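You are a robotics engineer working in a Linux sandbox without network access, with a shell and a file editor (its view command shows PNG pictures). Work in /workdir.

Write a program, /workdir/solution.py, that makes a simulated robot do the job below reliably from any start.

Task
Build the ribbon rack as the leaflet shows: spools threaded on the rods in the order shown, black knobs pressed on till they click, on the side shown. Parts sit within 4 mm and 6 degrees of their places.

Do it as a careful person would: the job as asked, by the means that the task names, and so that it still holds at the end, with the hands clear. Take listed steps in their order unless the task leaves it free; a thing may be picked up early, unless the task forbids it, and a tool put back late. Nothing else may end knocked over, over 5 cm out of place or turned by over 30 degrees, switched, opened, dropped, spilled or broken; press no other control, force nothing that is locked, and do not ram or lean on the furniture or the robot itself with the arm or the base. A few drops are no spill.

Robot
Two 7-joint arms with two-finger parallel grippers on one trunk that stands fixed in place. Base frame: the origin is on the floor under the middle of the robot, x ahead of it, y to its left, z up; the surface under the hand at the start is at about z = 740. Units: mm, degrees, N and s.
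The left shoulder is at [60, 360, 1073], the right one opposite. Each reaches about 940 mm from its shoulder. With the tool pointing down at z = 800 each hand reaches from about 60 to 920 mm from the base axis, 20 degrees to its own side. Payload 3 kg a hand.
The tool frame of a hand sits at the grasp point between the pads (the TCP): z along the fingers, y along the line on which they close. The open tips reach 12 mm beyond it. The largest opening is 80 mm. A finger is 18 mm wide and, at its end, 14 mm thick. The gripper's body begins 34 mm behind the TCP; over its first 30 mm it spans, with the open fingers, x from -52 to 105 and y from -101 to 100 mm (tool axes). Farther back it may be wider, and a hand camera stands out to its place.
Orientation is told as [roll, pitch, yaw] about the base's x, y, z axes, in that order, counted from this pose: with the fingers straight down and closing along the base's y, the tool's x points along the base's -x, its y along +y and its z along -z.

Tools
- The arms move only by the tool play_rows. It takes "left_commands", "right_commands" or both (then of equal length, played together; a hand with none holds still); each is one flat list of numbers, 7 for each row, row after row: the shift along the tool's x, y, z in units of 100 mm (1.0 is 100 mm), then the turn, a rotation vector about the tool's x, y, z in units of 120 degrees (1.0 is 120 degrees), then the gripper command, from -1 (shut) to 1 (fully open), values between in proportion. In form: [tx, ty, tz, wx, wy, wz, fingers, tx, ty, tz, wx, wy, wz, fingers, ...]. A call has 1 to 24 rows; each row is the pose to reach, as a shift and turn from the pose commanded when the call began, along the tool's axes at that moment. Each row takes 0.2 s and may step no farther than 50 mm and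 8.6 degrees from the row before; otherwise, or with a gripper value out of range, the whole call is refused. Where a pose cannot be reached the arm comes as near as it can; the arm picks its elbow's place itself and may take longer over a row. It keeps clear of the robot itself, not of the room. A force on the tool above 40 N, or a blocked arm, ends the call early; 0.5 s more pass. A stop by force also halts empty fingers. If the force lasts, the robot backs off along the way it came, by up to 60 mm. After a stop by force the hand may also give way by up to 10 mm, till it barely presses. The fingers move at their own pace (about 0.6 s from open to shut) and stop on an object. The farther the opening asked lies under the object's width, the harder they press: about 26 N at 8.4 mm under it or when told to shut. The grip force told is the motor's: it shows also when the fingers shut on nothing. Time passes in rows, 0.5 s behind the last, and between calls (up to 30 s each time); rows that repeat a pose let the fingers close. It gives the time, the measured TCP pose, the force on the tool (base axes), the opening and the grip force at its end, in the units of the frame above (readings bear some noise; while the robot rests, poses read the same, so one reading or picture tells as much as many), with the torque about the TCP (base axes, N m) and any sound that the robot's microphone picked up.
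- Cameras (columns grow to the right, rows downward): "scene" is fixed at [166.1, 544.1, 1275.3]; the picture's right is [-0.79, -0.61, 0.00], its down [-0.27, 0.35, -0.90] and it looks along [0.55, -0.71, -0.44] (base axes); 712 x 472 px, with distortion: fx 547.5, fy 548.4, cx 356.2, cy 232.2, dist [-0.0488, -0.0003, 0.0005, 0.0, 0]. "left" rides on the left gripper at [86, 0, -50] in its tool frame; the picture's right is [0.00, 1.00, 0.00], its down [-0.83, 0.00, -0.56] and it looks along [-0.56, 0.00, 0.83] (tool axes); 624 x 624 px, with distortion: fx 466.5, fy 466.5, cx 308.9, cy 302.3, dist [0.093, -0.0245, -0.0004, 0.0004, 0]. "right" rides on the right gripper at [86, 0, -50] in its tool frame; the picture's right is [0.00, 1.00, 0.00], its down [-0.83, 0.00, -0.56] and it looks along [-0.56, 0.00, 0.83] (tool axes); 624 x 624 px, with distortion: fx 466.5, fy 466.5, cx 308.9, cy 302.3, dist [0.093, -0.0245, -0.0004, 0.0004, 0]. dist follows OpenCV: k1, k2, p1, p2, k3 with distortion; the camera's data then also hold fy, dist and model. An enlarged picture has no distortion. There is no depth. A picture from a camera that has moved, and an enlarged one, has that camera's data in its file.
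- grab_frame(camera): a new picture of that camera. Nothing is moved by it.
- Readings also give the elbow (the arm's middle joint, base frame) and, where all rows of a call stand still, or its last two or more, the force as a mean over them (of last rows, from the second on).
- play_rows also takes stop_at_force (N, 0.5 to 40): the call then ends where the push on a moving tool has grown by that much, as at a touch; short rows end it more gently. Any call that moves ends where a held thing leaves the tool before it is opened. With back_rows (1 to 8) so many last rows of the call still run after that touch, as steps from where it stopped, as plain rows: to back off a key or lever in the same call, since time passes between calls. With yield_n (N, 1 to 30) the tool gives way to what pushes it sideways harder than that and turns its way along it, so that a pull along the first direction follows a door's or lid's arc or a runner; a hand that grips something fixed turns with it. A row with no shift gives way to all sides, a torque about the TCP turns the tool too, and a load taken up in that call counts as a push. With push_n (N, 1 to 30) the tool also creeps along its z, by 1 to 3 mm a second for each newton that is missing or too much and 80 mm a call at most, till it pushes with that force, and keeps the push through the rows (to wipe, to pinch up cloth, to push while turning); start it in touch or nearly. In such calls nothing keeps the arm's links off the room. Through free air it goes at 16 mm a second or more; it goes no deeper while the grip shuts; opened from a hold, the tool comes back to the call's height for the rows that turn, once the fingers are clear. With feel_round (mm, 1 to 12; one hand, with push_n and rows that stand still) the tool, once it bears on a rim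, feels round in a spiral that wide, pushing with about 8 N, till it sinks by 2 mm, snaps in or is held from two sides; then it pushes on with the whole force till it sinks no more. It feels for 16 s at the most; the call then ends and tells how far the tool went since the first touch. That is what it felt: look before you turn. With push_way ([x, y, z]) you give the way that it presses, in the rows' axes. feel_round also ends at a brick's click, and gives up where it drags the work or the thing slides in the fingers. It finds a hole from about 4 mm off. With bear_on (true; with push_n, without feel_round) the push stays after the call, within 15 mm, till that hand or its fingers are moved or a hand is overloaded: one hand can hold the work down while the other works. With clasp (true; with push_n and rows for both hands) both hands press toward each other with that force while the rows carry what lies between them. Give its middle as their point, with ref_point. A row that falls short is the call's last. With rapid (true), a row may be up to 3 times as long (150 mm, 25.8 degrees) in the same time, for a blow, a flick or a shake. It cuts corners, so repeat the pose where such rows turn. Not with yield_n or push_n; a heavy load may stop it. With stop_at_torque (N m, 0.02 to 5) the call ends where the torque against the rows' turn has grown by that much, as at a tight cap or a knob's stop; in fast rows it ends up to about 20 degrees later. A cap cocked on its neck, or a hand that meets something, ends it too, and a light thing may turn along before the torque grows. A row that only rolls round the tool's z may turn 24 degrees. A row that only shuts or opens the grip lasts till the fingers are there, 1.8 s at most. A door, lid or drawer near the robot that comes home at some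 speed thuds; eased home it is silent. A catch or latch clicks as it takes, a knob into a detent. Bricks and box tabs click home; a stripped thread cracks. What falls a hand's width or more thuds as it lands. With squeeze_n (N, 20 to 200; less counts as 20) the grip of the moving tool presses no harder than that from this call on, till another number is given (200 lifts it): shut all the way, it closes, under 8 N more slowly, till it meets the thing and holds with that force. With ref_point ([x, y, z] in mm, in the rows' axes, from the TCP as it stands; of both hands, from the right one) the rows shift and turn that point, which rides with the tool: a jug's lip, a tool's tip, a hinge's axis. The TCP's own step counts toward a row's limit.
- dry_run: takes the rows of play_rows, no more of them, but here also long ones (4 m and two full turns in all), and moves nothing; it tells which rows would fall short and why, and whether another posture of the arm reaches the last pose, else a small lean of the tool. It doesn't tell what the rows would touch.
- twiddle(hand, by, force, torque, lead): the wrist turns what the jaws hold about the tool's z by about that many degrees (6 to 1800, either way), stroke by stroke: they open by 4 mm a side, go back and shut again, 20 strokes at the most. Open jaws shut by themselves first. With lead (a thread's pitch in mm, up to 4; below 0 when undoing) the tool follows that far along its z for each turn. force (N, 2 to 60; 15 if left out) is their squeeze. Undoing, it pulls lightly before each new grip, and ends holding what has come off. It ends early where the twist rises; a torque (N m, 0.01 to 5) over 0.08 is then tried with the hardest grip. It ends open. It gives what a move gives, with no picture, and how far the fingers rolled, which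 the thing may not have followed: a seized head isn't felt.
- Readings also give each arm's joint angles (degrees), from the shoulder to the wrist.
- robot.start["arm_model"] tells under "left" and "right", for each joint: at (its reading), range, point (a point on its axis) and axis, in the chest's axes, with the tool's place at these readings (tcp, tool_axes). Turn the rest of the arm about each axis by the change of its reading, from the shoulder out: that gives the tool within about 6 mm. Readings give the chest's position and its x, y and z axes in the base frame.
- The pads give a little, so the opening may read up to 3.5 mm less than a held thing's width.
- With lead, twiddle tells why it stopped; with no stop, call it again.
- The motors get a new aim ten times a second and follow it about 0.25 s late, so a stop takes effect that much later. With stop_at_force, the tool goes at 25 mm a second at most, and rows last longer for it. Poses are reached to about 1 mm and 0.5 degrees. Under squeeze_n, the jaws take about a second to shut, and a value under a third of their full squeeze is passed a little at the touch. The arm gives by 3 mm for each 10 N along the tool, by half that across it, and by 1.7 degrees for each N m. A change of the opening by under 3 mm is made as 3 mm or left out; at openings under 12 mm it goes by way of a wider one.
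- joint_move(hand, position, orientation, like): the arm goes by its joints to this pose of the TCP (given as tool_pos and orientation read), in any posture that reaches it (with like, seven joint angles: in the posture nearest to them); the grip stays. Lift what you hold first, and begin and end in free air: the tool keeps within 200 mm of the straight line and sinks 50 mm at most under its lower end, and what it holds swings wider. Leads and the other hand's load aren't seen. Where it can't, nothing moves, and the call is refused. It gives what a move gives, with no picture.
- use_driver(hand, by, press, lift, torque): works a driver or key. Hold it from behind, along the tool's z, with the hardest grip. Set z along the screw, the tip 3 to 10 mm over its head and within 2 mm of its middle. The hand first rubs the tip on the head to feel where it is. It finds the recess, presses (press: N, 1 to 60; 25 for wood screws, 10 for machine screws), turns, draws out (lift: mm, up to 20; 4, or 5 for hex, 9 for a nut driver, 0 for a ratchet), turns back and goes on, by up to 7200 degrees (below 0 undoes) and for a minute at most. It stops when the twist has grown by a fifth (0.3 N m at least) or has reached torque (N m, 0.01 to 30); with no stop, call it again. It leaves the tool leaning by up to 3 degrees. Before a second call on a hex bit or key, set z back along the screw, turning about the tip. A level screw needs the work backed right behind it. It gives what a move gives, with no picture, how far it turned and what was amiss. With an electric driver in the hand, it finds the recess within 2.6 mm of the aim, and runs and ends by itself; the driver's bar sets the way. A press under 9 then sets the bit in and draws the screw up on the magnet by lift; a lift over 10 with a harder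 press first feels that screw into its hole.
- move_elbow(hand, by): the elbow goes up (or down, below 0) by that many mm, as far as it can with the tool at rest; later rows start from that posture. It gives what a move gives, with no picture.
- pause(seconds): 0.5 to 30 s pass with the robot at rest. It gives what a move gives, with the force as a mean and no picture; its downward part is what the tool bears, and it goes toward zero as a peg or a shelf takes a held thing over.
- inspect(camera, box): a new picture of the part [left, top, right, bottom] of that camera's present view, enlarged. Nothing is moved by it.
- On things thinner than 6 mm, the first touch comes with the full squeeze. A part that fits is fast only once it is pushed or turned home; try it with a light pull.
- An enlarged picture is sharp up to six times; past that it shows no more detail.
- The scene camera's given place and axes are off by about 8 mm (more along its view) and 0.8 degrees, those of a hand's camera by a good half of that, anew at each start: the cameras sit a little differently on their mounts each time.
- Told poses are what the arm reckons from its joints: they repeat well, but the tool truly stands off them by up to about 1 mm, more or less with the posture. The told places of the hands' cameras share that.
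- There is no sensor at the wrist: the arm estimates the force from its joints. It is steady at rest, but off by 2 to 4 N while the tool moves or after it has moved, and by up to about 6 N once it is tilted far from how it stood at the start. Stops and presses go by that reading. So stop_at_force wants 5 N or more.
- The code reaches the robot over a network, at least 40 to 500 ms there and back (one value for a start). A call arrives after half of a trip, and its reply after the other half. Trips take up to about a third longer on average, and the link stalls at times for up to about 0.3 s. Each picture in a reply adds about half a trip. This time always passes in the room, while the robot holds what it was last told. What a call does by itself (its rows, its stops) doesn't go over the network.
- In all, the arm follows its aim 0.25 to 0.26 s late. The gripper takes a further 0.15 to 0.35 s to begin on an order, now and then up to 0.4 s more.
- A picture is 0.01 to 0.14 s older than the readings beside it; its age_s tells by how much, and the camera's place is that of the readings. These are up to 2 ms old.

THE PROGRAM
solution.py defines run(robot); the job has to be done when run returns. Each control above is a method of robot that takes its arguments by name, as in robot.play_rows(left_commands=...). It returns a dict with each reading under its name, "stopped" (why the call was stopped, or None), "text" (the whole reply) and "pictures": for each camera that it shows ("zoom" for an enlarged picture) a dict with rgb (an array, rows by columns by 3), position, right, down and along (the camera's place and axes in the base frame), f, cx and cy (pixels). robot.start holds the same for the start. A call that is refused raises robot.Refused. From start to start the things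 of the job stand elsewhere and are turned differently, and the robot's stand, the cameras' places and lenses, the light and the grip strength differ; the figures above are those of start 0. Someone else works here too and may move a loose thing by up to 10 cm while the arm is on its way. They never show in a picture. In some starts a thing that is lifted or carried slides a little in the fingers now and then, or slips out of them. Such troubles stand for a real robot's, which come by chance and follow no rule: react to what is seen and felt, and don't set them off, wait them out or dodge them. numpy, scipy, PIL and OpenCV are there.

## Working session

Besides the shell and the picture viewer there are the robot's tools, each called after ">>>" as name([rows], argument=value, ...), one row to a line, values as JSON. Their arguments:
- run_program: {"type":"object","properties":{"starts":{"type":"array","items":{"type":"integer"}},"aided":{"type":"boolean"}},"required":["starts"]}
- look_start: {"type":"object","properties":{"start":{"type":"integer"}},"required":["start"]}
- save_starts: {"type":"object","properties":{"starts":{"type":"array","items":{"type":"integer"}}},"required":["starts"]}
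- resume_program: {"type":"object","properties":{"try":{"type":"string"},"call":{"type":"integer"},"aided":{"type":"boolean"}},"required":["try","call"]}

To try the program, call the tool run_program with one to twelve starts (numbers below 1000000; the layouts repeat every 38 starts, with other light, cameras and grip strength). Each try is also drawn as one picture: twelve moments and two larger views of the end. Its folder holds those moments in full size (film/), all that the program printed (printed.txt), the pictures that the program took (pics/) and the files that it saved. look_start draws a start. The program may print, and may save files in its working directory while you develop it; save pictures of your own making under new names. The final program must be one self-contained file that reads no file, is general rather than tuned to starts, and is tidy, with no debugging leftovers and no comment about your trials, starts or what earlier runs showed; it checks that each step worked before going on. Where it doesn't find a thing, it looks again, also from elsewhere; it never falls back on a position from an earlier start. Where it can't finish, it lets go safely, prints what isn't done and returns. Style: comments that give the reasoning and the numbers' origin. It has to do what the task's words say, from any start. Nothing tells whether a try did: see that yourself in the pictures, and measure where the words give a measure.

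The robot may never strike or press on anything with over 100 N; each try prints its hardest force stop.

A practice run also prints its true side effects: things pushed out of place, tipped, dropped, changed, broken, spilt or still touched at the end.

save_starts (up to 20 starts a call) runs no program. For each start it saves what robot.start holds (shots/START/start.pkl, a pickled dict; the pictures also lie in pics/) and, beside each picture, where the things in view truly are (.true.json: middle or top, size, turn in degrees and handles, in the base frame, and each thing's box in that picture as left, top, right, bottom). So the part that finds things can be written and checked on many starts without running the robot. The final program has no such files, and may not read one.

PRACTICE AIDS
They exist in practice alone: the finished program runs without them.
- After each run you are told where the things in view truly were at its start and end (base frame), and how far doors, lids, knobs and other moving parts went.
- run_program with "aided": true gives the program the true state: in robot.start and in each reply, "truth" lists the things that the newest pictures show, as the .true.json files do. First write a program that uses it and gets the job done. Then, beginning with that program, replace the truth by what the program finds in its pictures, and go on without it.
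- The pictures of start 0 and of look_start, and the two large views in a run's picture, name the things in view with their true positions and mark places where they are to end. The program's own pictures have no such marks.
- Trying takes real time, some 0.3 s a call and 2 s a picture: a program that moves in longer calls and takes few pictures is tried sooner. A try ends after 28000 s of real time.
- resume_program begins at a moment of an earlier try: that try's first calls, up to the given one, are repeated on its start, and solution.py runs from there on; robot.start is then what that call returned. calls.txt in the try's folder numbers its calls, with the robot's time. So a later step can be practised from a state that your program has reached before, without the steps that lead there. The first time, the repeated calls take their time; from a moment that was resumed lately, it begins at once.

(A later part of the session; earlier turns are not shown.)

>>> run_program(starts=[115,116,117,118,119,120,121,122,123,124,125,126])

```text
start 115: the program ran to its end; ended at 1101 s after 502 calls; force stops 0; side effects: none; picture: runs/055_start115/film.png
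truly, at the start (base frame, mm): ribbon rack base middle [732.0, -31.0, 758.0], turned -90.0 degrees; notched rack side middle [756.0, 107.0, 811.0], turned -90.0 degrees; cross rail middle [761.0, 159.0, 759.0], turned -2.0 degrees; ribbon rod middle [576.0, 78.0, 822.0], turned -90.0 degrees; small red ribbon spool middle [726.0, -289.0, 759.0], turned -90.0 degrees; small orange ribbon spool middle [537.0, 215.0, 759.0], turned -114.0 degrees; small yellow ribbon spool middle [596.0, -247.0, 759.0], turned -28.0 degrees; small green ribbon spool middle [509.0, 85.0, 756.0], turned -39.0 degrees; small teal ribbon spool middle [820.0, -289.0, 759.0], turned -90.0 degrees; notched rack side middle [758.0, -169.0, 811.0], turned -90.0 degrees; cross rail middle [763.0, -221.0, 759.0], turned 2.0 degrees; ribbon rod middle [578.0, -142.0, 822.0], turned -90.0 degrees; small blue ribbon spool middle [817.0, 227.0, 759.0], turned -90.0 degrees; small purple ribbon spool middle [684.0, -372.0, 759.0], turned -90.0 degrees; small pink ribbon spool middle [604.0, 322.0, 759.0], turned 92.0 degrees; small white ribbon spool middle [779.0, -371.0, 759.0], turned -90.0 degrees
truly, at the end (base frame, mm): ribbon rack base middle [708.0, -32.0, 758.0], turned -89.0 degrees; notched rack side middle [707.0, 30.0, 815.0], turned -89.0 degrees; cross rail middle [632.0, -32.0, 794.0], turned -89.0 degrees; ribbon rod middle [739.0, -20.0, 848.0], turned 1.0 degrees; small red ribbon spool middle [676.0, 9.0, 801.0], turned -179.0 degrees; small orange ribbon spool middle [676.0, -11.0, 801.0], turned -179.0 degrees; small yellow ribbon spool middle [677.0, -31.0, 801.0], turned -179.0 degrees; small green ribbon spool middle [677.0, -52.0, 801.0], turned 1.0 degrees; small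 teal ribbon spool middle [677.0, -73.0, 801.0], turned 1.0 degrees; notched rack side middle [709.0, -94.0, 815.0], turned -89.0 degrees; cross rail middle [784.0, -31.0, 874.0], turned 91.0 degrees; ribbon rod middle [677.0, -22.0, 803.0], turned -179.0 degrees; small blue ribbon spool middle [738.0, 11.0, 846.0], turned 1.0 degrees; small purple ribbon spool middle [738.0, -10.0, 846.0], turned -179.0 degrees; small pink ribbon spool middle [739.0, -31.0, 846.0], turned 1.0 degrees; small white ribbon spool middle [739.0, -52.0, 846.0], turned -179.0 degrees

start 116: the program ran to its end; ended at 1011 s after 468 calls; force stops 0; side effects: none; picture: runs/055_start116/film.png
truly, at the start (base frame, mm): ribbon rack base middle [765.0, -43.0, 758.0], turned -89.0 degrees; notched rack side middle [788.0, 95.0, 811.0], turned -89.0 degrees; cross rail middle [793.0, 147.0, 759.0], turned -1.0 degrees; ribbon rod middle [609.0, 65.0, 822.0], turned -89.0 degrees; small red ribbon spool middle [760.0, -301.0, 759.0], turned -89.0 degrees; small orange ribbon spool middle [715.0, 222.0, 759.0], turned 9.0 degrees; small yellow ribbon spool middle [633.0, -276.0, 759.0], turned 94.0 degrees; small green ribbon spool middle [610.0, 184.0, 759.0], turned 49.0 degrees; small teal ribbon spool middle [854.0, -300.0, 759.0], turned -89.0 degrees; notched rack side middle [791.0, -181.0, 811.0], turned -89.0 degrees; cross rail middle [797.0, -233.0, 759.0], turned 3.0 degrees; ribbon rod middle [611.0, -155.0, 822.0], turned -89.0 degrees; small blue ribbon spool middle [848.0, 216.0, 759.0], turned -89.0 degrees; small purple ribbon spool middle [649.0, -361.0, 759.0], turned 175.0 degrees; small pink ribbon spool middle [620.0, 286.0, 759.0],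 turned 92.0 degrees; small white ribbon spool middle [738.0, -390.0, 759.0], turned 124.0 degrees
truly, at the end (base frame, mm): ribbon rack base middle [740.0, -42.0, 758.0], turned -89.0 degrees; notched rack side middle [739.0, 20.0, 815.0], turned -89.0 degrees; cross rail middle [665.0, -44.0, 794.0], turned -89.0 degrees; ribbon rod middle [771.0, -32.0, 848.0], turned -179.0 degrees; small red ribbon spool middle [708.0, -3.0, 801.0], turned -179.0 degrees; small orange ribbon spool middle [708.0, -24.0, 801.0], turned -179.0 degrees; small yellow ribbon spool middle [709.0, -45.0, 801.0], turned -178.0 degrees; small green ribbon spool middle [709.0, -65.0, 801.0], turned 1.0 degrees; small teal ribbon spool middle [709.0, -86.0, 801.0], turned 2.0 degrees; notched rack side middle [742.0, -105.0, 815.0], turned -89.0 degrees; cross rail middle [816.0, -41.0, 874.0], turned 91.0 degrees; ribbon rod middle [708.0, -33.0, 803.0], turned -178.0 degrees; small blue ribbon spool middle [770.0, 0.0, 846.0], turned 1.0 degrees; small purple ribbon spool middle [771.0, -20.0, 846.0], turned 1.0 degrees; small pink ribbon spool middle [771.0, -41.0, 846.0], turned -179.0 degrees; small white ribbon spool middle [771.0, -63.0, 846.0], turned 1.0 degrees

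start 117: the program ran to its end; ended at 1038 s after 504 calls; force stops 0; side effects: none; picture: runs/055_start117/film.png
truly, at the start (base frame, mm): ribbon rack base middle [770.0, -90.0, 758.0], turned -90.0 degrees; notched rack side middle [795.0, 48.0, 811.0], turned -90.0 degrees; cross rail middle [800.0, 100.0, 759.0], turned -2.0 degrees; ribbon rod middle [615.0, 20.0, 822.0], turned -90.0 degrees; small red ribbon spool middle [762.0, -348.0, 759.0], turned -90.0 degrees; small orange ribbon spool middle [574.0, 186.0, 759.0], turned -93.0 degrees; small yellow ribbon spool middle [621.0, -351.0, 759.0], turned -36.0 degrees; small green ribbon spool middle [545.0, -2.0, 756.0], turned 173.0 degrees; small teal ribbon spool middle [639.0, -443.0, 759.0], turned -167.0 degrees; notched rack side middle [795.0, -228.0, 811.0], turned -90.0 degrees; cross rail middle [835.0, -290.0, 759.0], turned 177.0 degrees; ribbon rod middle [615.0, -200.0, 822.0], turned -90.0 degrees; small blue ribbon spool middle [856.0, 168.0, 759.0], turned -90.0 degrees; small purple ribbon spool middle [720.0, -430.0, 759.0], turned -90.0 degrees; small pink ribbon spool middle [764.0, 206.0, 759.0], turned -92.0 degrees; small white ribbon spool middle [849.0, -437.0, 759.0], turned 153.0 degrees
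truly, at the end (base frame, mm): ribbon rack base middle [747.0, -88.0, 758.0], turned -90.0 degrees; notched rack side middle [748.0, -26.0, 815.0], turned -90.0 degrees; cross rail middle [672.0, -87.0, 794.0], turned -90.0 degrees; ribbon rod middle [777.0, -77.0, 848.0], turned 0.0 degrees; small red ribbon spool middle [716.0, -47.0, 801.0], turned -179.0 degrees; small orange ribbon spool middle [716.0, -67.0, 801.0], turned -180.0 degrees; small yellow ribbon spool middle [716.0, -89.0, 801.0], turned 0.0 degrees; small green ribbon spool middle [716.0, -110.0, 801.0], turned 0.0 degrees; small teal ribbon spool middle [716.0, -130.0, 801.0], turned 0.0 degrees; notched rack side middle [748.0, -150.0, 815.0], turned -90.0 degrees; cross rail middle [824.0, -89.0, 874.0], turned -90.0 degrees; ribbon rod middle [716.0, -78.0, 803.0], turned 180.0 degrees; small blue ribbon spool middle [777.0, -46.0, 846.0], turned -180.0 degrees; small purple ribbon spool middle [777.0, -66.0, 846.0], turned 180.0 degrees; small pink ribbon spool middle [777.0, -88.0, 846.0], turned 0.0 degrees; small white ribbon spool middle [777.0, -108.0, 846.0], turned -180.0 degrees
Trouble: the knob does not lie as it seemed to.

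start 118: the program ran to its end; ended at 965 s after 489 calls; force stops 0; side effects: none; picture: runs/055_start118/film.png
truly, at the start (base frame, mm): ribbon rack base middle [770.0, -90.0, 758.0], turned -90.0 degrees; notched rack side middle [795.0, 48.0, 811.0], turned -90.0 degrees; cross rail middle [813.0, 87.0, 759.0], turned 10.0 degrees; ribbon rod middle [615.0, 20.0, 822.0], turned -90.0 degrees; small red ribbon spool middle [777.0, -351.0, 759.0], turned -15.0 degrees; small orange ribbon spool middle [551.0, 43.0, 757.0], turned -101.0 degrees; small yellow ribbon spool middle [624.0, -394.0, 759.0], turned 51.0 degrees; small green ribbon spool middle [770.0, 174.0, 759.0], turned 170.0 degrees; small teal ribbon spool middle [856.0, -348.0, 759.0], turned -90.0 degrees; notched rack side middle [795.0, -228.0, 811.0], turned -90.0 degrees; cross rail middle [800.0, -280.0, 759.0], turned 2.0 degrees; ribbon rod middle [615.0, -200.0, 822.0], turned -90.0 degrees; small blue ribbon spool middle [856.0, 168.0, 759.0], turned -90.0 degrees; small purple ribbon spool middle [666.0, -296.0, 759.0], turned 48.0 degrees; small pink ribbon spool middle [654.0, 240.0, 759.0], turned 163.0 degrees; small white ribbon spool middle [815.0, -430.0, 759.0], turned -90.0 degrees
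truly, at the end (base frame, mm): ribbon rack base middle [747.0, -89.0, 758.0], turned -90.0 degrees; notched rack side middle [748.0, -27.0, 815.0], turned -90.0 degrees; cross rail middle [672.0, -89.0, 794.0], turned -90.0 degrees; ribbon rod middle [778.0, -79.0, 848.0], turned 0.0 degrees; small red ribbon spool middle [715.0, -47.0, 801.0], turned 180.0 degrees; small orange ribbon spool middle [715.0, -68.0, 801.0], turned 0.0 degrees; small yellow ribbon spool middle [715.0, -89.0, 801.0], turned 179.0 degrees; small green ribbon spool middle [715.0, -111.0, 801.0], turned 180.0 degrees; small teal ribbon spool middle [715.0, -131.0, 801.0], turned 0.0 degrees; notched rack side middle [747.0, -151.0, 815.0], turned -90.0 degrees; cross rail middle [824.0, -89.0, 874.0], turned 90.0 degrees; ribbon rod middle [715.0, -79.0, 803.0], turned 180.0 degrees; small blue ribbon spool middle [778.0, -47.0, 846.0], turned 180.0 degrees; small purple ribbon spool middle [778.0, -67.0, 846.0], turned 0.0 degrees; small pink ribbon spool middle [778.0, -91.0, 846.0], turned 180.0 degrees; small white ribbon spool middle [778.0, -111.0, 846.0], turned -180.0 degrees

start 119: the program ran to its end; ended at 910 s after 463 calls; force stops 0; side effects: none; picture: runs/055_start119/film.png
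truly, at the start (base frame, mm): ribbon rack base middle [774.0, -34.0, 758.0], turned -89.0 degrees; notched rack side middle [797.0, 104.0, 811.0], turned -89.0 degrees; cross rail middle [802.0, 156.0, 759.0], turned -1.0 degrees; ribbon rod middle [618.0, 73.0, 822.0], turned -89.0 degrees; small red ribbon spool middle [739.0, -296.0, 759.0], turned 67.0 degrees; small orange ribbon spool middle [763.0, 223.0, 759.0], turned -89.0 degrees; small yellow ribbon spool middle [634.0, -316.0, 759.0], turned 65.0 degrees; small green ribbon spool middle [572.0, 194.0, 759.0], turned -75.0 degrees; small teal ribbon spool middle [821.0, -288.0, 759.0], turned -96.0 degrees; notched rack side middle [801.0, -172.0, 811.0], turned -89.0 degrees; cross rail middle [807.0, -224.0, 759.0], turned 3.0 degrees; ribbon rod middle [621.0, -146.0, 822.0], turned -89.0 degrees; small blue ribbon spool middle [857.0, 225.0, 759.0], turned -89.0 degrees; small purple ribbon spool middle [729.0, -375.0, 759.0], turned -89.0 degrees; small pink ribbon spool middle [637.0, 301.0, 759.0], turned -11.0 degrees; small white ribbon spool middle [824.0, -374.0, 759.0], turned -89.0 degrees
truly, at the end (base frame, mm): ribbon rack base middle [749.0, -33.0, 758.0], turned -88.0 degrees; notched rack side middle [747.0, 29.0, 815.0], turned -88.0 degrees; cross rail middle [673.0, -36.0, 794.0], turned -88.0 degrees; ribbon rod middle [779.0, -22.0, 848.0], turned -178.0 degrees; small red ribbon spool middle [715.0, 6.0, 801.0], turned -177.0 degrees; small orange ribbon spool middle [716.0, -15.0, 801.0], turned -177.0 degrees; small yellow ribbon spool middle [717.0, -35.0, 801.0], turned -178.0 degrees; small green ribbon spool middle [718.0, -56.0, 801.0], turned -178.0 degrees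; small teal ribbon spool middle [718.0, -76.0, 801.0], turned -178.0 degrees; notched rack side middle [751.0, -95.0, 815.0], turned -88.0 degrees; cross rail middle [825.0, -30.0, 874.0], turned 92.0 degrees; ribbon rod middle [716.0, -24.0, 803.0], turned -178.0 degrees; small blue ribbon spool middle [778.0, 10.0, 846.0], turned 2.0 degrees; small purple ribbon spool middle [779.0, -10.0, 846.0], turned -178.0 degrees; small pink ribbon spool middle [780.0, -34.0, 846.0], turned -178.0 degrees; small white ribbon spool middle [781.0, -54.0, 846.0], turned -178.0 degrees

start 120: the program ran to its end; ended at 4417 s after 1031 calls; force stops 0; side effects: ribbon rail on the floor; ribbon orange spool on the floor; ribbon yellow spool on the floor; ribbon knob on the floor; picture: runs/055_start120/film.png
truly, at the start (base frame, mm): ribbon rack base middle [720.0, 10.0, 758.0], turned -90.0 degrees; notched rack side middle [745.0, 148.0, 811.0], turned -90.0 degrees; cross rail middle [639.0, 183.0, 759.0], turned 1.0 degrees; ribbon rod middle [565.0, 120.0, 822.0], turned -90.0 degrees; small red ribbon spool middle [742.0, -249.0, 759.0], turned -22.0 degrees; small orange ribbon spool middle [491.0, 217.0, 755.0], turned -170.0 degrees; small yellow ribbon spool middle [598.0, -170.0, 759.0], turned 14.0 degrees; small green ribbon spool middle [615.0, 255.0, 759.0], turned -90.0 degrees; small teal ribbon spool middle [589.0, -314.0, 759.0], turned -1.0 degrees; notched rack side middle [745.0, -128.0, 811.0], turned -90.0 degrees; cross rail middle [750.0, -180.0, 759.0], turned 2.0 degrees; ribbon rod middle [565.0, -100.0, 822.0], turned -90.0 degrees; small blue ribbon spool middle [806.0, 268.0, 759.0], turned -90.0 degrees; small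 purple ribbon spool middle [670.0, -330.0, 759.0], turned -90.0 degrees; small pink ribbon spool middle [558.0, 350.0, 759.0], turned 38.0 degrees; small white ribbon spool middle [765.0, -330.0, 759.0], turned -90.0 degrees
truly, at the end (base frame, mm): ribbon rack base middle [701.0, 9.0, 758.0], turned -85.0 degrees; notched rack side middle [696.0, 71.0, 822.0], turned -85.0 degrees; cross rail middle [338.0, 1173.0, 6.0], turned 67.0 degrees; ribbon rod middle [731.0, 21.0, 851.0], turned 6.0 degrees; small orange ribbon spool middle [-1871.0, 2745.0, 10.0], turned 18.0 degrees; small green ribbon spool middle [913.0, -117.0, 750.0], turned 1.0 degrees; small teal ribbon spool middle [605.0, -581.0, 750.0], turned 176.0 degrees; notched rack side middle [706.0, -53.0, 815.0], turned -85.0 degrees; cross rail middle [779.0, 16.0, 875.0], turned 93.0 degrees; ribbon rod middle [809.0, -407.0, 760.0], turned -56.0 degrees; small blue ribbon spool middle [729.0, 49.0, 850.0], turned -160.0 degrees; small purple ribbon spool middle [731.0, 29.0, 849.0], turned -177.0 degrees; small pink ribbon spool middle [732.0, 9.0, 849.0], turned 4.0 degrees; small white ribbon spool middle [733.0, -11.0, 848.0], turned -177.0 degrees; small black ribbon spool middle [735.0, -31.0, 847.0], turned 157.0 degrees; tea towel middle [694.0, -453.0, 757.0], its own corners [[675.0, -482.0, 741.0], [807.0, -402.0, 741.0], [683.0, -391.0, 772.0], [515.0, -462.0, 743.0]], 21% lying open
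Trouble: the loaded rod has slipped out of the right hand.
Trouble: the loaded rod is nowhere to be seen.
Trouble: the loaded rod is nowhere to be seen.
Trouble: the loaded rod is nowhere to be seen.
Trouble: the loaded rod is nowhere to be seen.
Trouble: the loaded rod is nowhere to be seen.
Trouble: the loaded rod is nowhere to be seen.
Trouble: the loaded rod is nowhere to be seen.
Not done, since the loaded rod is nowhere to be seen: the lower rod, checking the right side, checking the left side, checking the rear rail, checking the front rail, checking the upper rod.

start 121: the program ran to its end; ended at 1032 s after 489 calls; force stops 0; side effects: none; picture: runs/055_start121/film.png
truly, at the start (base frame, mm): ribbon rack base middle [725.0, 13.0, 758.0], turned -90.0 degrees; notched rack side middle [750.0, 151.0, 811.0], turned -90.0 degrees; cross rail middle [755.0, 203.0, 759.0], turned -2.0 degrees; ribbon rod middle [570.0, 123.0, 822.0], turned -90.0 degrees; small red ribbon spool middle [704.0, -241.0, 759.0], turned -139.0 degrees; small orange ribbon spool middle [717.0, 271.0, 759.0], turned -90.0 degrees; small yellow ribbon spool middle [589.0, -248.0, 759.0], turned 28.0 degrees; small green ribbon spool middle [505.0, 145.0, 757.0], turned -82.0 degrees; small teal ribbon spool middle [810.0, -245.0, 759.0], turned -90.0 degrees; notched rack side middle [749.0, -125.0, 811.0], turned -90.0 degrees; cross rail middle [754.0, -177.0, 759.0], turned 2.0 degrees; ribbon rod middle [569.0, -97.0, 822.0], turned -90.0 degrees; small blue ribbon spool middle [811.0, 271.0, 759.0], turned -90.0 degrees; small purple ribbon spool middle [674.0, -327.0, 759.0], turned -90.0 degrees; small pink ribbon spool middle [583.0,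 328.0, 759.0], turned 30.0 degrees; small white ribbon spool middle [769.0, -327.0, 759.0], turned -90.0 degrees
truly, at the end (base frame, mm): ribbon rack base middle [700.0, 13.0, 758.0], turned -90.0 degrees; notched rack side middle [701.0, 75.0, 815.0], turned -90.0 degrees; cross rail middle [777.0, 13.0, 874.0], turned -90.0 degrees; ribbon rod middle [732.0, 23.0, 848.0], turned 0.0 degrees; small red ribbon spool middle [669.0, 54.0, 801.0], turned 0.0 degrees; small orange ribbon spool middle [669.0, 32.0, 801.0], turned 180.0 degrees; small yellow ribbon spool middle [669.0, 11.0, 801.0], turned 180.0 degrees; small green ribbon spool middle [669.0, -9.0, 801.0], turned 180.0 degrees; small teal ribbon spool middle [669.0, -29.0, 801.0], turned 180.0 degrees; notched rack side middle [701.0, -49.0, 815.0], turned -90.0 degrees; cross rail middle [625.0, 13.0, 794.0], turned 90.0 degrees; ribbon rod middle [669.0, 23.0, 803.0], turned 180.0 degrees; small blue ribbon spool middle [732.0, 54.0, 846.0], turned 0.0 degrees; small purple ribbon spool middle [732.0, 33.0, 846.0], turned 0.0 degrees; small pink ribbon spool middle [732.0, 12.0, 846.0], turned -180.0 degrees; small white ribbon spool middle [732.0, -9.0, 846.0], turned 180.0 degrees
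Trouble: the left hand did not get through: out of reach.

start 122: the program ran to its end; ended at 918 s after 474 calls; force stops 0; side effects: none; picture: runs/055_start122/film.png
truly, at the start (base frame, mm): ribbon rack base middle [766.0, 56.0, 758.0], turned -89.0 degrees; notched rack side middle [788.0, 194.0, 811.0], turned -89.0 degrees; cross rail middle [792.0, 246.0, 759.0], turned -1.0 degrees; ribbon rod middle [609.0, 163.0, 822.0], turned -89.0 degrees; small red ribbon spool middle [763.0, -202.0, 759.0], turned -89.0 degrees; small orange ribbon spool middle [753.0, 314.0, 759.0], turned -89.0 degrees; small yellow ribbon spool middle [665.0, -191.0, 759.0], turned -89.0 degrees; small green ribbon spool middle [629.0, 271.0, 759.0], turned 54.0 degrees; small teal ribbon spool middle [857.0, -201.0, 759.0], turned -89.0 degrees; notched rack side middle [793.0, -82.0, 811.0], turned -89.0 degrees; cross rail middle [799.0, -134.0, 759.0], turned 3.0 degrees; ribbon rod middle [613.0, -57.0, 822.0], turned -89.0 degrees; small blue ribbon spool middle [847.0, 315.0, 759.0], turned -89.0 degrees; small purple ribbon spool middle [682.0, -275.0, 759.0], turned -21.0 degrees; small pink ribbon spool middle [649.0, 391.0, 759.0], turned -18.0 degrees; small white ribbon spool middle [797.0, -289.0, 759.0], turned -167.0 degrees
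truly, at the end (base frame, mm): ribbon rack base middle [743.0, 55.0, 758.0], turned -89.0 degrees; notched rack side middle [742.0, 117.0, 815.0], turned -89.0 degrees; cross rail middle [819.0, 56.0, 874.0], turned -89.0 degrees; ribbon rod middle [773.0, 64.0, 848.0], turned 156.0 degrees; small red ribbon spool middle [710.0, 96.0, 801.0], turned -179.0 degrees; small orange ribbon spool middle [710.0, 76.0, 801.0], turned -179.0 degrees; small yellow ribbon spool middle [710.0, 54.0, 801.0], turned 1.0 degrees; small green ribbon spool middle [711.0, 33.0, 801.0], turned 2.0 degrees; small teal ribbon spool middle [711.0, 13.0, 801.0], turned 1.0 degrees; notched rack side middle [744.0, -8.0, 815.0], turned -89.0 degrees; cross rail middle [667.0, 53.0, 794.0], turned 91.0 degrees; ribbon rod middle [710.0, 65.0, 803.0], turned -179.0 degrees; small blue ribbon spool middle [773.0, 96.0, 846.0], turned 1.0 degrees; small purple ribbon spool middle [773.0, 75.0, 846.0], turned -180.0 degrees; small pink ribbon spool middle [773.0, 54.0, 846.0], turned -178.0 degrees; small white ribbon spool middle [774.0, 33.0, 846.0], turned -1.0 degrees

start 123: the program ran to its end; ended at 930 s after 488 calls; force stops 0; side effects: none; picture: runs/055_start123/film.png
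truly, at the start (base frame, mm): ribbon rack base middle [744.0, 61.0, 758.0], turned 93.0 degrees; notched rack side middle [790.0, 206.0, 811.0], turned -89.0 degrees; cross rail middle [695.0, 244.0, 759.0], turned 179.0 degrees; ribbon rod middle [610.0, 174.0, 822.0], turned -89.0 degrees; small red ribbon spool middle [781.0, -197.0, 759.0], turned 2.0 degrees; small orange ribbon spool middle [668.0, 299.0, 759.0], turned -1.0 degrees; small yellow ribbon spool middle [643.0, -218.0, 759.0], turned 18.0 degrees; small green ribbon spool middle [584.0, 326.0, 759.0], turned 16.0 degrees; small teal ribbon spool middle [860.0, -189.0, 759.0], turned -89.0 degrees; notched rack side middle [796.0, -70.0, 811.0], turned -89.0 degrees; cross rail middle [737.0, -110.0, 759.0], turned 171.0 degrees; ribbon rod middle [615.0, -46.0, 822.0], turned -89.0 degrees; small blue ribbon spool middle [859.0, 304.0, 759.0], turned 144.0 degrees; small purple ribbon spool middle [726.0, -274.0, 759.0], turned -89.0 degrees; small pink ribbon spool middle [621.0, 449.0, 758.0], turned 158.0 degrees; small white ribbon spool middle [821.0, -271.0, 759.0], turned -89.0 degrees
truly, at the end (base frame, mm): ribbon rack base middle [744.0, 67.0, 758.0], turned 92.0 degrees; notched rack side middle [742.0, 129.0, 815.0], turned -88.0 degrees; cross rail middle [820.0, 69.0, 874.0], turned -88.0 degrees; ribbon rod middle [774.0, 78.0, 848.0], turned -178.0 degrees; small red ribbon spool middle [710.0, 107.0, 801.0], turned -178.0 degrees; small orange ribbon spool middle [711.0, 86.0, 801.0], turned 3.0 degrees; small yellow ribbon spool middle [712.0, 64.0, 801.0], turned -178.0 degrees; small green ribbon spool middle [712.0, 44.0, 801.0], turned -178.0 degrees; small teal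 ribbon spool middle [713.0, 24.0, 801.0], turned -178.0 degrees; notched rack side middle [746.0, 5.0, 815.0], turned -88.0 degrees; cross rail middle [668.0, 65.0, 794.0], turned 92.0 degrees; ribbon rod middle [711.0, 76.0, 803.0], turned -178.0 degrees; small blue ribbon spool middle [773.0, 110.0, 846.0], turned 2.0 degrees; small purple ribbon spool middle [774.0, 90.0, 846.0], turned -178.0 degrees; small pink ribbon spool middle [774.0, 67.0, 846.0], turned -178.0 degrees; small white ribbon spool middle [775.0, 46.0, 846.0], turned -178.0 degrees

start 124: the program ran to its end; ended at 3935 s after 937 calls; force stops 1, the hardest at 3054 N; side effects: ribbon rod on the floor; ribbon orange spool on the floor; ribbon blue spool on the floor; ribbon purple spool on the floor; ribbon knob on the floor; picture: runs/055_start124/film.png
truly, at the start (base frame, mm): ribbon rack base middle [770.0, 10.0, 758.0], turned -90.0 degrees; notched rack side middle [795.0, 148.0, 811.0], turned -90.0 degrees; cross rail middle [800.0, 200.0, 759.0], turned -2.0 degrees; ribbon rod middle [615.0, 120.0, 822.0], turned -90.0 degrees; small red ribbon spool middle [762.0, -248.0, 759.0], turned -90.0 degrees; small orange ribbon spool middle [535.0, 150.0, 755.0], turned 106.0 degrees; small yellow ribbon spool middle [683.0, -241.0, 759.0], turned 75.0 degrees; small green ribbon spool middle [598.0, 294.0, 759.0], turned 64.0 degrees; small teal ribbon spool middle [856.0, -248.0, 759.0], turned -90.0 degrees; notched rack side middle [795.0, -128.0, 811.0], turned -90.0 degrees; cross rail middle [800.0, -180.0, 759.0], turned 2.0 degrees; ribbon rod middle [615.0, -100.0, 822.0], turned -90.0 degrees; small blue ribbon spool middle [836.0, 271.0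, 759.0], turned -173.0 degrees; small purple ribbon spool middle [684.0, -341.0, 759.0], turned 5.0 degrees; small pink ribbon spool middle [741.0, 314.0, 759.0], turned -77.0 degrees; small white ribbon spool middle [784.0, -347.0, 759.0], turned 79.0 degrees
truly, at the end (base frame, mm): 
Trouble: the loaded rod has slipped out of the left hand.
Trouble: the loaded rod is nowhere to be seen.
Trouble: the loaded rod is nowhere to be seen.
Trouble: the loaded rod is nowhere to be seen.
Trouble: the loaded rod is nowhere to be seen.
Trouble: the loaded rod is nowhere to be seen.
Trouble: the loaded rod is nowhere to be seen.
Trouble: the loaded rod is nowhere to be seen.
Not done, since the loaded rod is nowhere to be seen: the upper rod, the red spool, the orange spool, the yellow spool, the green spool, the teal spool, setting the lower knob on, pressing the lower knob home, the lower rod, checking the right side, checking the left side, checking the rear rail, checking the front rail, checking the upper rod.

start 125: the program ran to its end; ended at 856 s after 459 calls; force stops 0; side effects: none; picture: runs/055_start125/film.png
truly, at the start (base frame, mm): ribbon rack base middle [723.0, 2.0, 758.0], turned -90.0 degrees; notched rack side middle [749.0, 140.0, 811.0], turned -90.0 degrees; cross rail middle [754.0, 192.0, 759.0], turned -2.0 degrees; ribbon rod middle [569.0, 112.0, 822.0], turned -90.0 degrees; small red ribbon spool middle [714.0, -256.0, 759.0], turned -90.0 degrees; small orange ribbon spool middle [523.0, 215.0, 759.0], turned -85.0 degrees; small yellow ribbon spool middle [576.0, -236.0, 759.0], turned 98.0 degrees; small green ribbon spool middle [646.0, 274.0, 759.0], turned -50.0 degrees; small teal ribbon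 spool middle [808.0, -257.0, 759.0], turned -90.0 degrees; notched rack side middle [748.0, -136.0, 811.0], turned -90.0 degrees; cross rail middle [752.0, -188.0, 759.0], turned 2.0 degrees; ribbon rod middle [568.0, -108.0, 822.0], turned -90.0 degrees; small blue ribbon spool middle [734.0, 257.0, 759.0], turned -104.0 degrees; small purple ribbon spool middle [672.0, -338.0, 759.0], turned -90.0 degrees; small pink ribbon spool middle [585.0, 358.0, 759.0], turned 10.0 degrees; small white ribbon spool middle [767.0, -338.0, 759.0], turned -90.0 degrees
truly, at the end (base frame, mm): ribbon rack base middle [702.0, 1.0, 758.0], turned -90.0 degrees; notched rack side middle [702.0, 63.0, 815.0], turned -90.0 degrees; cross rail middle [626.0, 1.0, 794.0], turned -90.0 degrees; ribbon rod middle [733.0, 10.0, 848.0], turned 0.0 degrees; small red ribbon spool middle [670.0, 42.0, 801.0], turned 0.0 degrees; small orange ribbon spool middle [670.0, 21.0, 801.0], turned 180.0 degrees; small yellow ribbon spool middle [670.0, 1.0, 801.0], turned 0.0 degrees; small green ribbon spool middle [670.0, -20.0, 801.0], turned -1.0 degrees; small teal ribbon spool middle [671.0, -41.0, 801.0], turned 180.0 degrees; notched rack side middle [702.0, -61.0, 815.0], turned -90.0 degrees; cross rail middle [778.0, 1.0, 874.0], turned 90.0 degrees; ribbon rod middle [671.0, 11.0, 803.0], turned -180.0 degrees; small blue ribbon spool middle [733.0, 42.0, 846.0], turned 0.0 degrees; small purple ribbon spool middle [733.0, 22.0, 846.0], turned 180.0 degrees; small pink ribbon spool middle [732.0, -1.0, 846.0], turned 180.0 degrees; small white ribbon spool middle [733.0, -22.0, 846.0], turned 180.0 degrees

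start 126: the program ran to its end; ended at 990 s after 455 calls; force stops 0; side effects: none; picture: runs/055_start126/film.png
truly, at the start (base frame, mm): ribbon rack base middle [767.0, 13.0, 758.0], turned 8.0 degrees; notched rack side middle [745.0, 148.0, 811.0], turned -90.0 degrees; cross rail middle [750.0, 200.0, 759.0], turned -2.0 degrees; ribbon rod middle [565.0, 120.0, 822.0], turned -90.0 degrees; small red ribbon spool middle [712.0, -248.0, 759.0], turned -90.0 degrees; small orange ribbon spool middle [712.0, 268.0, 759.0], turned -90.0 degrees; small yellow ribbon spool middle [615.0, -218.0, 759.0], turned 165.0 degrees; small green ribbon spool middle [548.0, 252.0, 759.0], turned 171.0 degrees; small teal ribbon spool middle [806.0, -248.0, 759.0], turned -90.0 degrees; notched rack side middle [745.0, -128.0, 811.0], turned -90.0 degrees; cross rail middle [750.0, -180.0, 759.0], turned 2.0 degrees; ribbon rod middle [565.0, -100.0, 822.0], turned -90.0 degrees; small blue ribbon spool middle [806.0, 268.0, 759.0], turned -90.0 degrees; small purple ribbon spool middle [670.0, -330.0, 759.0], turned -90.0 degrees; small pink ribbon spool middle [688.0, 357.0, 759.0], turned -5.0 degrees; small white ribbon spool middle [765.0, -330.0, 759.0], turned -90.0 degrees
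truly, at the end (base frame, mm): ribbon rack base middle [681.0, 11.0, 758.0], turned 0.0 degrees; notched rack side middle [744.0, 10.0, 815.0], turned 180.0 degrees; cross rail middle [681.0, 86.0, 794.0], turned 180.0 degrees; ribbon rod middle [692.0, -20.0, 848.0], turned 90.0 degrees; small red ribbon spool middle [722.0, 43.0, 801.0], turned 90.0 degrees; small orange ribbon spool middle [702.0, 43.0, 801.0], turned 90.0 degrees; small yellow ribbon spool middle [680.0, 43.0, 801.0], turned -89.0 degrees; small green ribbon spool middle [660.0, 43.0, 801.0], turned 90.0 degrees; small teal ribbon spool middle [638.0, 43.0, 801.0], turned -90.0 degrees; notched rack side middle [619.0, 10.0, 815.0], turned 180.0 degrees; cross rail middle [682.0, -65.0, 874.0], turned 0.0 degrees; ribbon rod middle [690.0, 43.0, 803.0], turned 90.0 degrees; small blue ribbon spool middle [723.0, -20.0, 846.0], turned -90.0 degrees; small purple ribbon spool middle [703.0, -21.0, 846.0], turned 90.0 degrees; small pink ribbon spool middle [681.0, -21.0, 846.0], turned -90.0 degrees; small white ribbon spool middle [660.0, -20.0, 846.0], turned 90.0 degrees
```

```bash
cd /workdir; for r in 120 124; do echo == $r; n=$(grep -n "has slipped" runs/055_start$r/log.txt | head -1 | cut -d: -f1); sed -n "$((n-22)),$((n+2))p" runs/055_start$r/log.txt | grep -v "ratio" | cut -c1-420; done
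```

```text
== 120
  rows left [ 565.8 -100.1  967.8] err [ 0.3  0.7  0.4 -0.2 -0.1 -0.1] F [1.6 0.6 0.2] gap 0.0 [46 29 -5 93  2 58 41]  
CHECKPOINT 21 call 463 t 1082.2 clock 2265
costs [7.88]
pick loaded rod right cost 7.9 [  0.   1.  82.  69. -69.  69.] 72 tool z [ 0.87 -0.5  -0.  ] t 1027.2
  swing left [ 588.9  209.  1031.5] err [ 0.   0.7 -0.7  0.2 -0.1  0. ] gap 0.0 [ 19   3  -4 121   2  56  15] dq 2.0 t 1110.0 
  swing left [ 449.6  431.5 1029.5] err [ 0.4  0.6  0.5 -0.   0.  -0.1] gap 0.0 [-12 -24   1 150   1  54 -11] dq 0.6 t 1112.2 
  swing right [ 455.1 -300.7  965.4] err [ 0.3  0.2  0.5 -0.1  0.1  0.1] gap 63.2 [ 21  -3   6 143 -46  73 -16] dq 3.7 t 1116.2 
  swing right [469.6 -62.8 961. ] err [-0.5  0.3 -0.3  0.  -0.2  0. ] gap 63.2 [ 54  18   6 135 -91  91 -27] dq 0.2 t 1118.4 
  swing right [499.4 -63.5 831.6] err [ 0.1  1.  -0.1 -0.   0.2  0.1] gap 63.2 [ 53  40   4 124 -94  91 -16] dq 0.2 t 1120.2 
  fingers right 72 -> 72.3 grip 0.1 F [ 1.3 -2.9  0.8] 
  view v123 call 470 seen-aim [-0.5  -0.75 -0.23] [0.11 0.07 0.03]
   confirm loaded rod support 0.72 share 0.9 True moved [-0.5  1.5 -0.2 -0.1 -0.1  0. ] at [ 564.  -100.3  832.5]
  rows right [527.9 -80.3 831.1] err [-0.   0.7 -0.3  0.1 -0.1  0. ] F [ 0.5 -1.3 -0.5] gap 72.3 [ 51  40   2 123 -98  88 -16] {'stop_at_force': 10.0} 
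  view v124 call 472 seen-aim [-0.98 -0.2  -0.37] [0.12 0.21 0.04]
   confirm loaded rod support 0.74 share 0.93 True moved [-0.3 -0.5 -0.1 -0.1  0.   0. ] at [ 564.2 -100.8  832.4]
  rows right [ 563.2 -100.8  830.9] err [-0.   0.5  0.1 -0.  -0.2  0. ] F [ 0.8 -2.1 -2.4] gap 72.3 [  48   41   -1  122 -102   86  -17] {'stop_at_force': 10.0} 
  fingers right 0 -> 54.8 grip 35.1 F [ 0.8 -1.9 -2.4] 
TIP 7 y 1.0
  rows right [ 562.8 -100.3  893.8] err [-0.5  0.3 -0.2  0.2  0.  -0.1] F [-0.1 -1.7 -2.8] gap 54.8 [ 28  16   4 129 -69  36 -60]  
  view v125 call 476 seen-aim [-0.54 -0.21 -0.29] [-0.07 -0.09  0.06]
   hold loaded rod support 0.94 moved [-0.97  0.14  0.63 -0.    0.36 -0.21]
  swing right [633.5 -26.1 912. ] err [ 34.8  21.8 -13.7 -13.2  -0.7 -18.1] gap 10.9 [ 16  26  13 115 -71  23 -17] dq 40.8 t 1137.6 {'stopped': 'stopped (right hand): the held thing left the tool; the commanded pose is now the measured one', 'heard': 'pop, thud, thud, thud, thud', 'stopped (right hand)': 'the held thing left the tool; the commanded pose is now the measured one'}
TROUBLE the loaded rod has slipped out of the right hand
  fingers right 12.0 -> 12.0 grip 0.0 F [ 2.3 -1.5 -0.5] 
  swing right [559.9 -25.7 981.5] err [ 0.9 -0.3 -0.1 -0.   0.2  0.1] gap 12.0 [ 28  16   6 110   1  58  33] dq 1.9 t 1147.1 
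== 124
PRESS 0.1793123291424763 [-0.5, 1.4, 19.2] ['snap']
  rows right [615.5 119.7 966.1] err [-0.   0.   0.6  0.   0.   0. ] F [ 0.6  3.1 -2.7] gap 0.0 [45 40 -6 76  4 64 38]  
CHECKPOINT 13 call 308 t 651.7 clock 1607
costs [4.45]
pick loaded rod left cost 4.4 [  0.   1.  82.  69. -69.  69.] 72 tool z [ 0.87  0.5  -0.  ] t 604.1
  swing right [ 619.9 -196.1 1042.6] err [-0.1 -0.6 -0.3  0.   0.1  0. ] gap 0.0 [ 19   8  -4 113   3  60  15] dq 1.2 t 663.1 
  swing right [ 450.2 -411.1 1030.4] err [-0.2 -0.3 -0.4 -0.1 -0.   0.1] gap 0.0 [ -8 -24   1 150   0  54  -8] dq 0.7 t 665.3 
  swing left [478.8 323.9 964. ] err [ 0.6 -0.6  0.1 -0.   0.2 -0. ] gap 63.0 [ 22  -2  -1 141 -48  69 -18] dq 4.1 t 669.3 
  swing left [519.3  81.  959.3] err [-0.7  0.  -0.3 -0.   0.2  0. ] gap 63.0 [ 60  20  -7 133 -95  85 -27] dq 0.9 t 671.4 
  swing left [549.1  81.8 829.5] err [-0.5 -0.8 -0.1  0.1  0.3 -0.1] gap 63.0 [ 57  42  -7 121 -96  83 -17] dq 1.0 t 673.0 
  fingers left 72 -> 72.0 grip 0.0 F [ 1.2  2.8 -1.1] 
  view v080 call 315 seen-aim [-0.9   0.51 -0.78] [-0.   -0.1   0.07]
   confirm loaded rod support 0.73 share 0.87 True moved [ 0.6 -1.7  1.4 -0.2 -0.3  0. ] at [616.5 120.  832.6]
   confirm knob support 0.91 share 1.0 True moved [ 1.  -0.   0.2  0.  -0.6 -0. ] at [631.1 218.6 761. ]
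  rows left [580.8 100.  830.8] err [-0.3 -0.5  0.1  0.1 -0.   0. ] F [ 0.2  1.5 -3.9] gap 72.0 [ 55  42  -9 119 -99  80 -17] {'stop_at_force': 10.0} 
  view v081 call 317 seen-aim [-0.61  0.06 -0.62] [0.01 0.24 0.08]
   confirm loaded rod support 0.74 share 0.92 True moved [-0.   1.6 -0.2 -0.2 -0.  -0. ] at [614.9 119.  832.4]
   confirm knob support 0.84 share 1.0 True moved [-0.   0.  -0.6 -0.  -0.2 -0. ] at [631.6 218.7 761. ]
  rows left [613.9 119.  830.3] err [-0.6 -0.5  0.1  0.  -0.3  0.1] F [ 0.6  1.8 -2.5] gap 72.0 [  52   44  -11  117 -102   78  -18] {'stop_at_force': 10.0} 
  fingers left 0 -> 54.0 grip 23.8 F [ 0.9  1.8 -2.7] 
TIP 7 y 1.0
  rows left [538.7  68.9 987.2] err [ -14.3    5.1 -128.9  -29.8  120.5   20. ] F [ 3.6  2.8 12.3] gap 33.8 [  75   58  -33  128 -127  133   -8]  {'stopped': 'stopped in row 5 (left hand): the force on the tool passed its limit at 3054 N (the readings are from after th', 'the left wrist leant on something, up to 2424 N': '', 'heard': 'pop, thud, thud, thud, thud', 'stops so far': '1, the hardest at 3054 N'}
TROUBLE the loaded rod has slipped out of the left hand
  fingers left 12.0 -> 11.9 grip 0.1 F [ 6.5  2.5 -3.8] {'stops so far': '1, the hardest at 3054 N'}
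  swing left [ 478.6  178.3 1016.9] err [ 0.2  0.  -0.3 -0.   0.3  0.1] gap 11.9 [ 85  27 -35 128 -66 103  16] dq 2.6 t 693.3 {'stops so far': '1, the hardest at 3054 N'}
```

```bash
cd /workdir && grep -h "hold loaded" runs/055_start*/log.txt | awk '{print $5}' | sort -n | tr '\n' ' '; echo; grep -H "ROD left\|EASE" runs/055_start*/log.txt | cut -c6-110; grep -H "FIT loaded" runs/055_start122/log.txt | cut -c1-140
```

```text
0.17 0.24 0.27 0.4 0.41 0.46 0.69 0.69 0.75 0.77 0.8 0.81 0.82 0.82 0.84 0.85 0.85 0.85 0.85 0.86 0.86 0.86 0.87 0.88 0.88 0.88 0.88 0.88 0.88 0.89 0.89 0.89 0.89 0.89 0.9 0.9 0.91 0.91 0.91 0.92 0.92 0.92 0.93 0.93 0.93 0.93 0.93 0.94 0.94 0.94 0.94 0.94 0.94 0.94 0.94 0.94 0.94 0.95 0.95 0.95 0.95 0.95 0.95 0.95 0.95 0.95 0.95 0.95 0.96 0.96 0.96 0.96 0.96 0.97 0.97 0.97 0.97 0.97 0.98 0.98 0.99 0.99 1.0 1.0 1.0 1.0 1.0 1.0 1.0 1.0 1.0 1.0 
055_start115/log.txt:ROD left 0 -0.2 [ 26.   83.5 120. ] [-0. -0. 75.]
055_start115/log.txt:ROD left 0 -0.3 [-38.   83.5  95. ] [-0. -0. 75.]
055_start116/log.txt:ROD left 0 -0.3 [ 26.   83.5 120. ] [ 0. -0. 75.]
055_start116/log.txt:ROD left 0 -0.7 [-38.   83.5  95. ] [-0.  1. 75.]
055_start117/log.txt:ROD left 0 -0.8 [ 26.   83.5 120. ] [ 0. -0. 75.]
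055_start117/log.txt:ROD left 0 0.1 [-38.   83.5  95. ] [-0. -0. 75.]
055_start118/log.txt:ROD left 0 0.5 [ 26.   83.5 120. ] [-0. -0. 75.]
055_start118/log.txt:ROD left 0 0.3 [-38.   83.5  95. ] [-0.  0. 75.]
055_start119/log.txt:ROD left 0 -0.4 [ 28.   83.5 116. ] [-1.  0. 74.]
055_start119/log.txt:ROD left 0 0.1 [-38.   83.5  95. ] [ 1. -0. 75.]
055_start120/log.txt:ROD left 0 -0.4 [ 26.   83.5 120. ] [ 0. -0. 75.]
055_start121/log.txt:ROD left 0 0.2 [ 23.   83.5 130. ] [ 1.  0. 75.]
055_start121/log.txt:ROD left 0 0.1 [-38.   83.5  95. ] [ 0.  1. 75.]
055_start122/log.txt:ROD left 0 -0.4 [ 26.   83.5 120. ] [ 0.  0. 75.]
055_start122/log.txt:ROD left 0 -0.1 [-38.   83.5  95. ] [-0.  0. 75.]
055_start123/log.txt:ROD left 0 -0.9 [ 26.   83.5 120. ] [ 0. -0. 75.]
055_start123/log.txt:ROD left 0 -0.6 [-38.   83.5  95. ] [-0.  0. 75.]
055_start125/log.txt:ROD left 0 -0.1 [ 26.   83.5 120. ] [ 0.  0. 75.]
055_start125/log.txt:ROD left 0 0.1 [-38.   83.5  95. ] [ 0.  0. 75.]
055_start126/log.txt:ROD left 0 -0.8 [ 26.   83.5 120. ] [ 0. -0. 76.]
055_start126/log.txt:ROD left 0 0.0 [-38.   83.5  95. ] [-0.  0. 75.]
runs/055_start122/log.txt:FIT loaded rod 1 support 0.75 [-0.8 -0.6  2.7  0.2  0.5  0. ] True []
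runs/055_start122/log.txt:FIT loaded rod 1 support 0.75 [-5.9  1.7  0.3  0.2  0.   0. ] False []
runs/055_start122/log.txt:FIT loaded rod 2 support 0.72 [-3.7 -0.3  1.1  0.5  0.6  0. ] True []
runs/055_start122/log.txt:FIT loaded rod 1 support 0.71 [-0.2 -0.2  2.5  0.8  0.6 -0. ] True []
```

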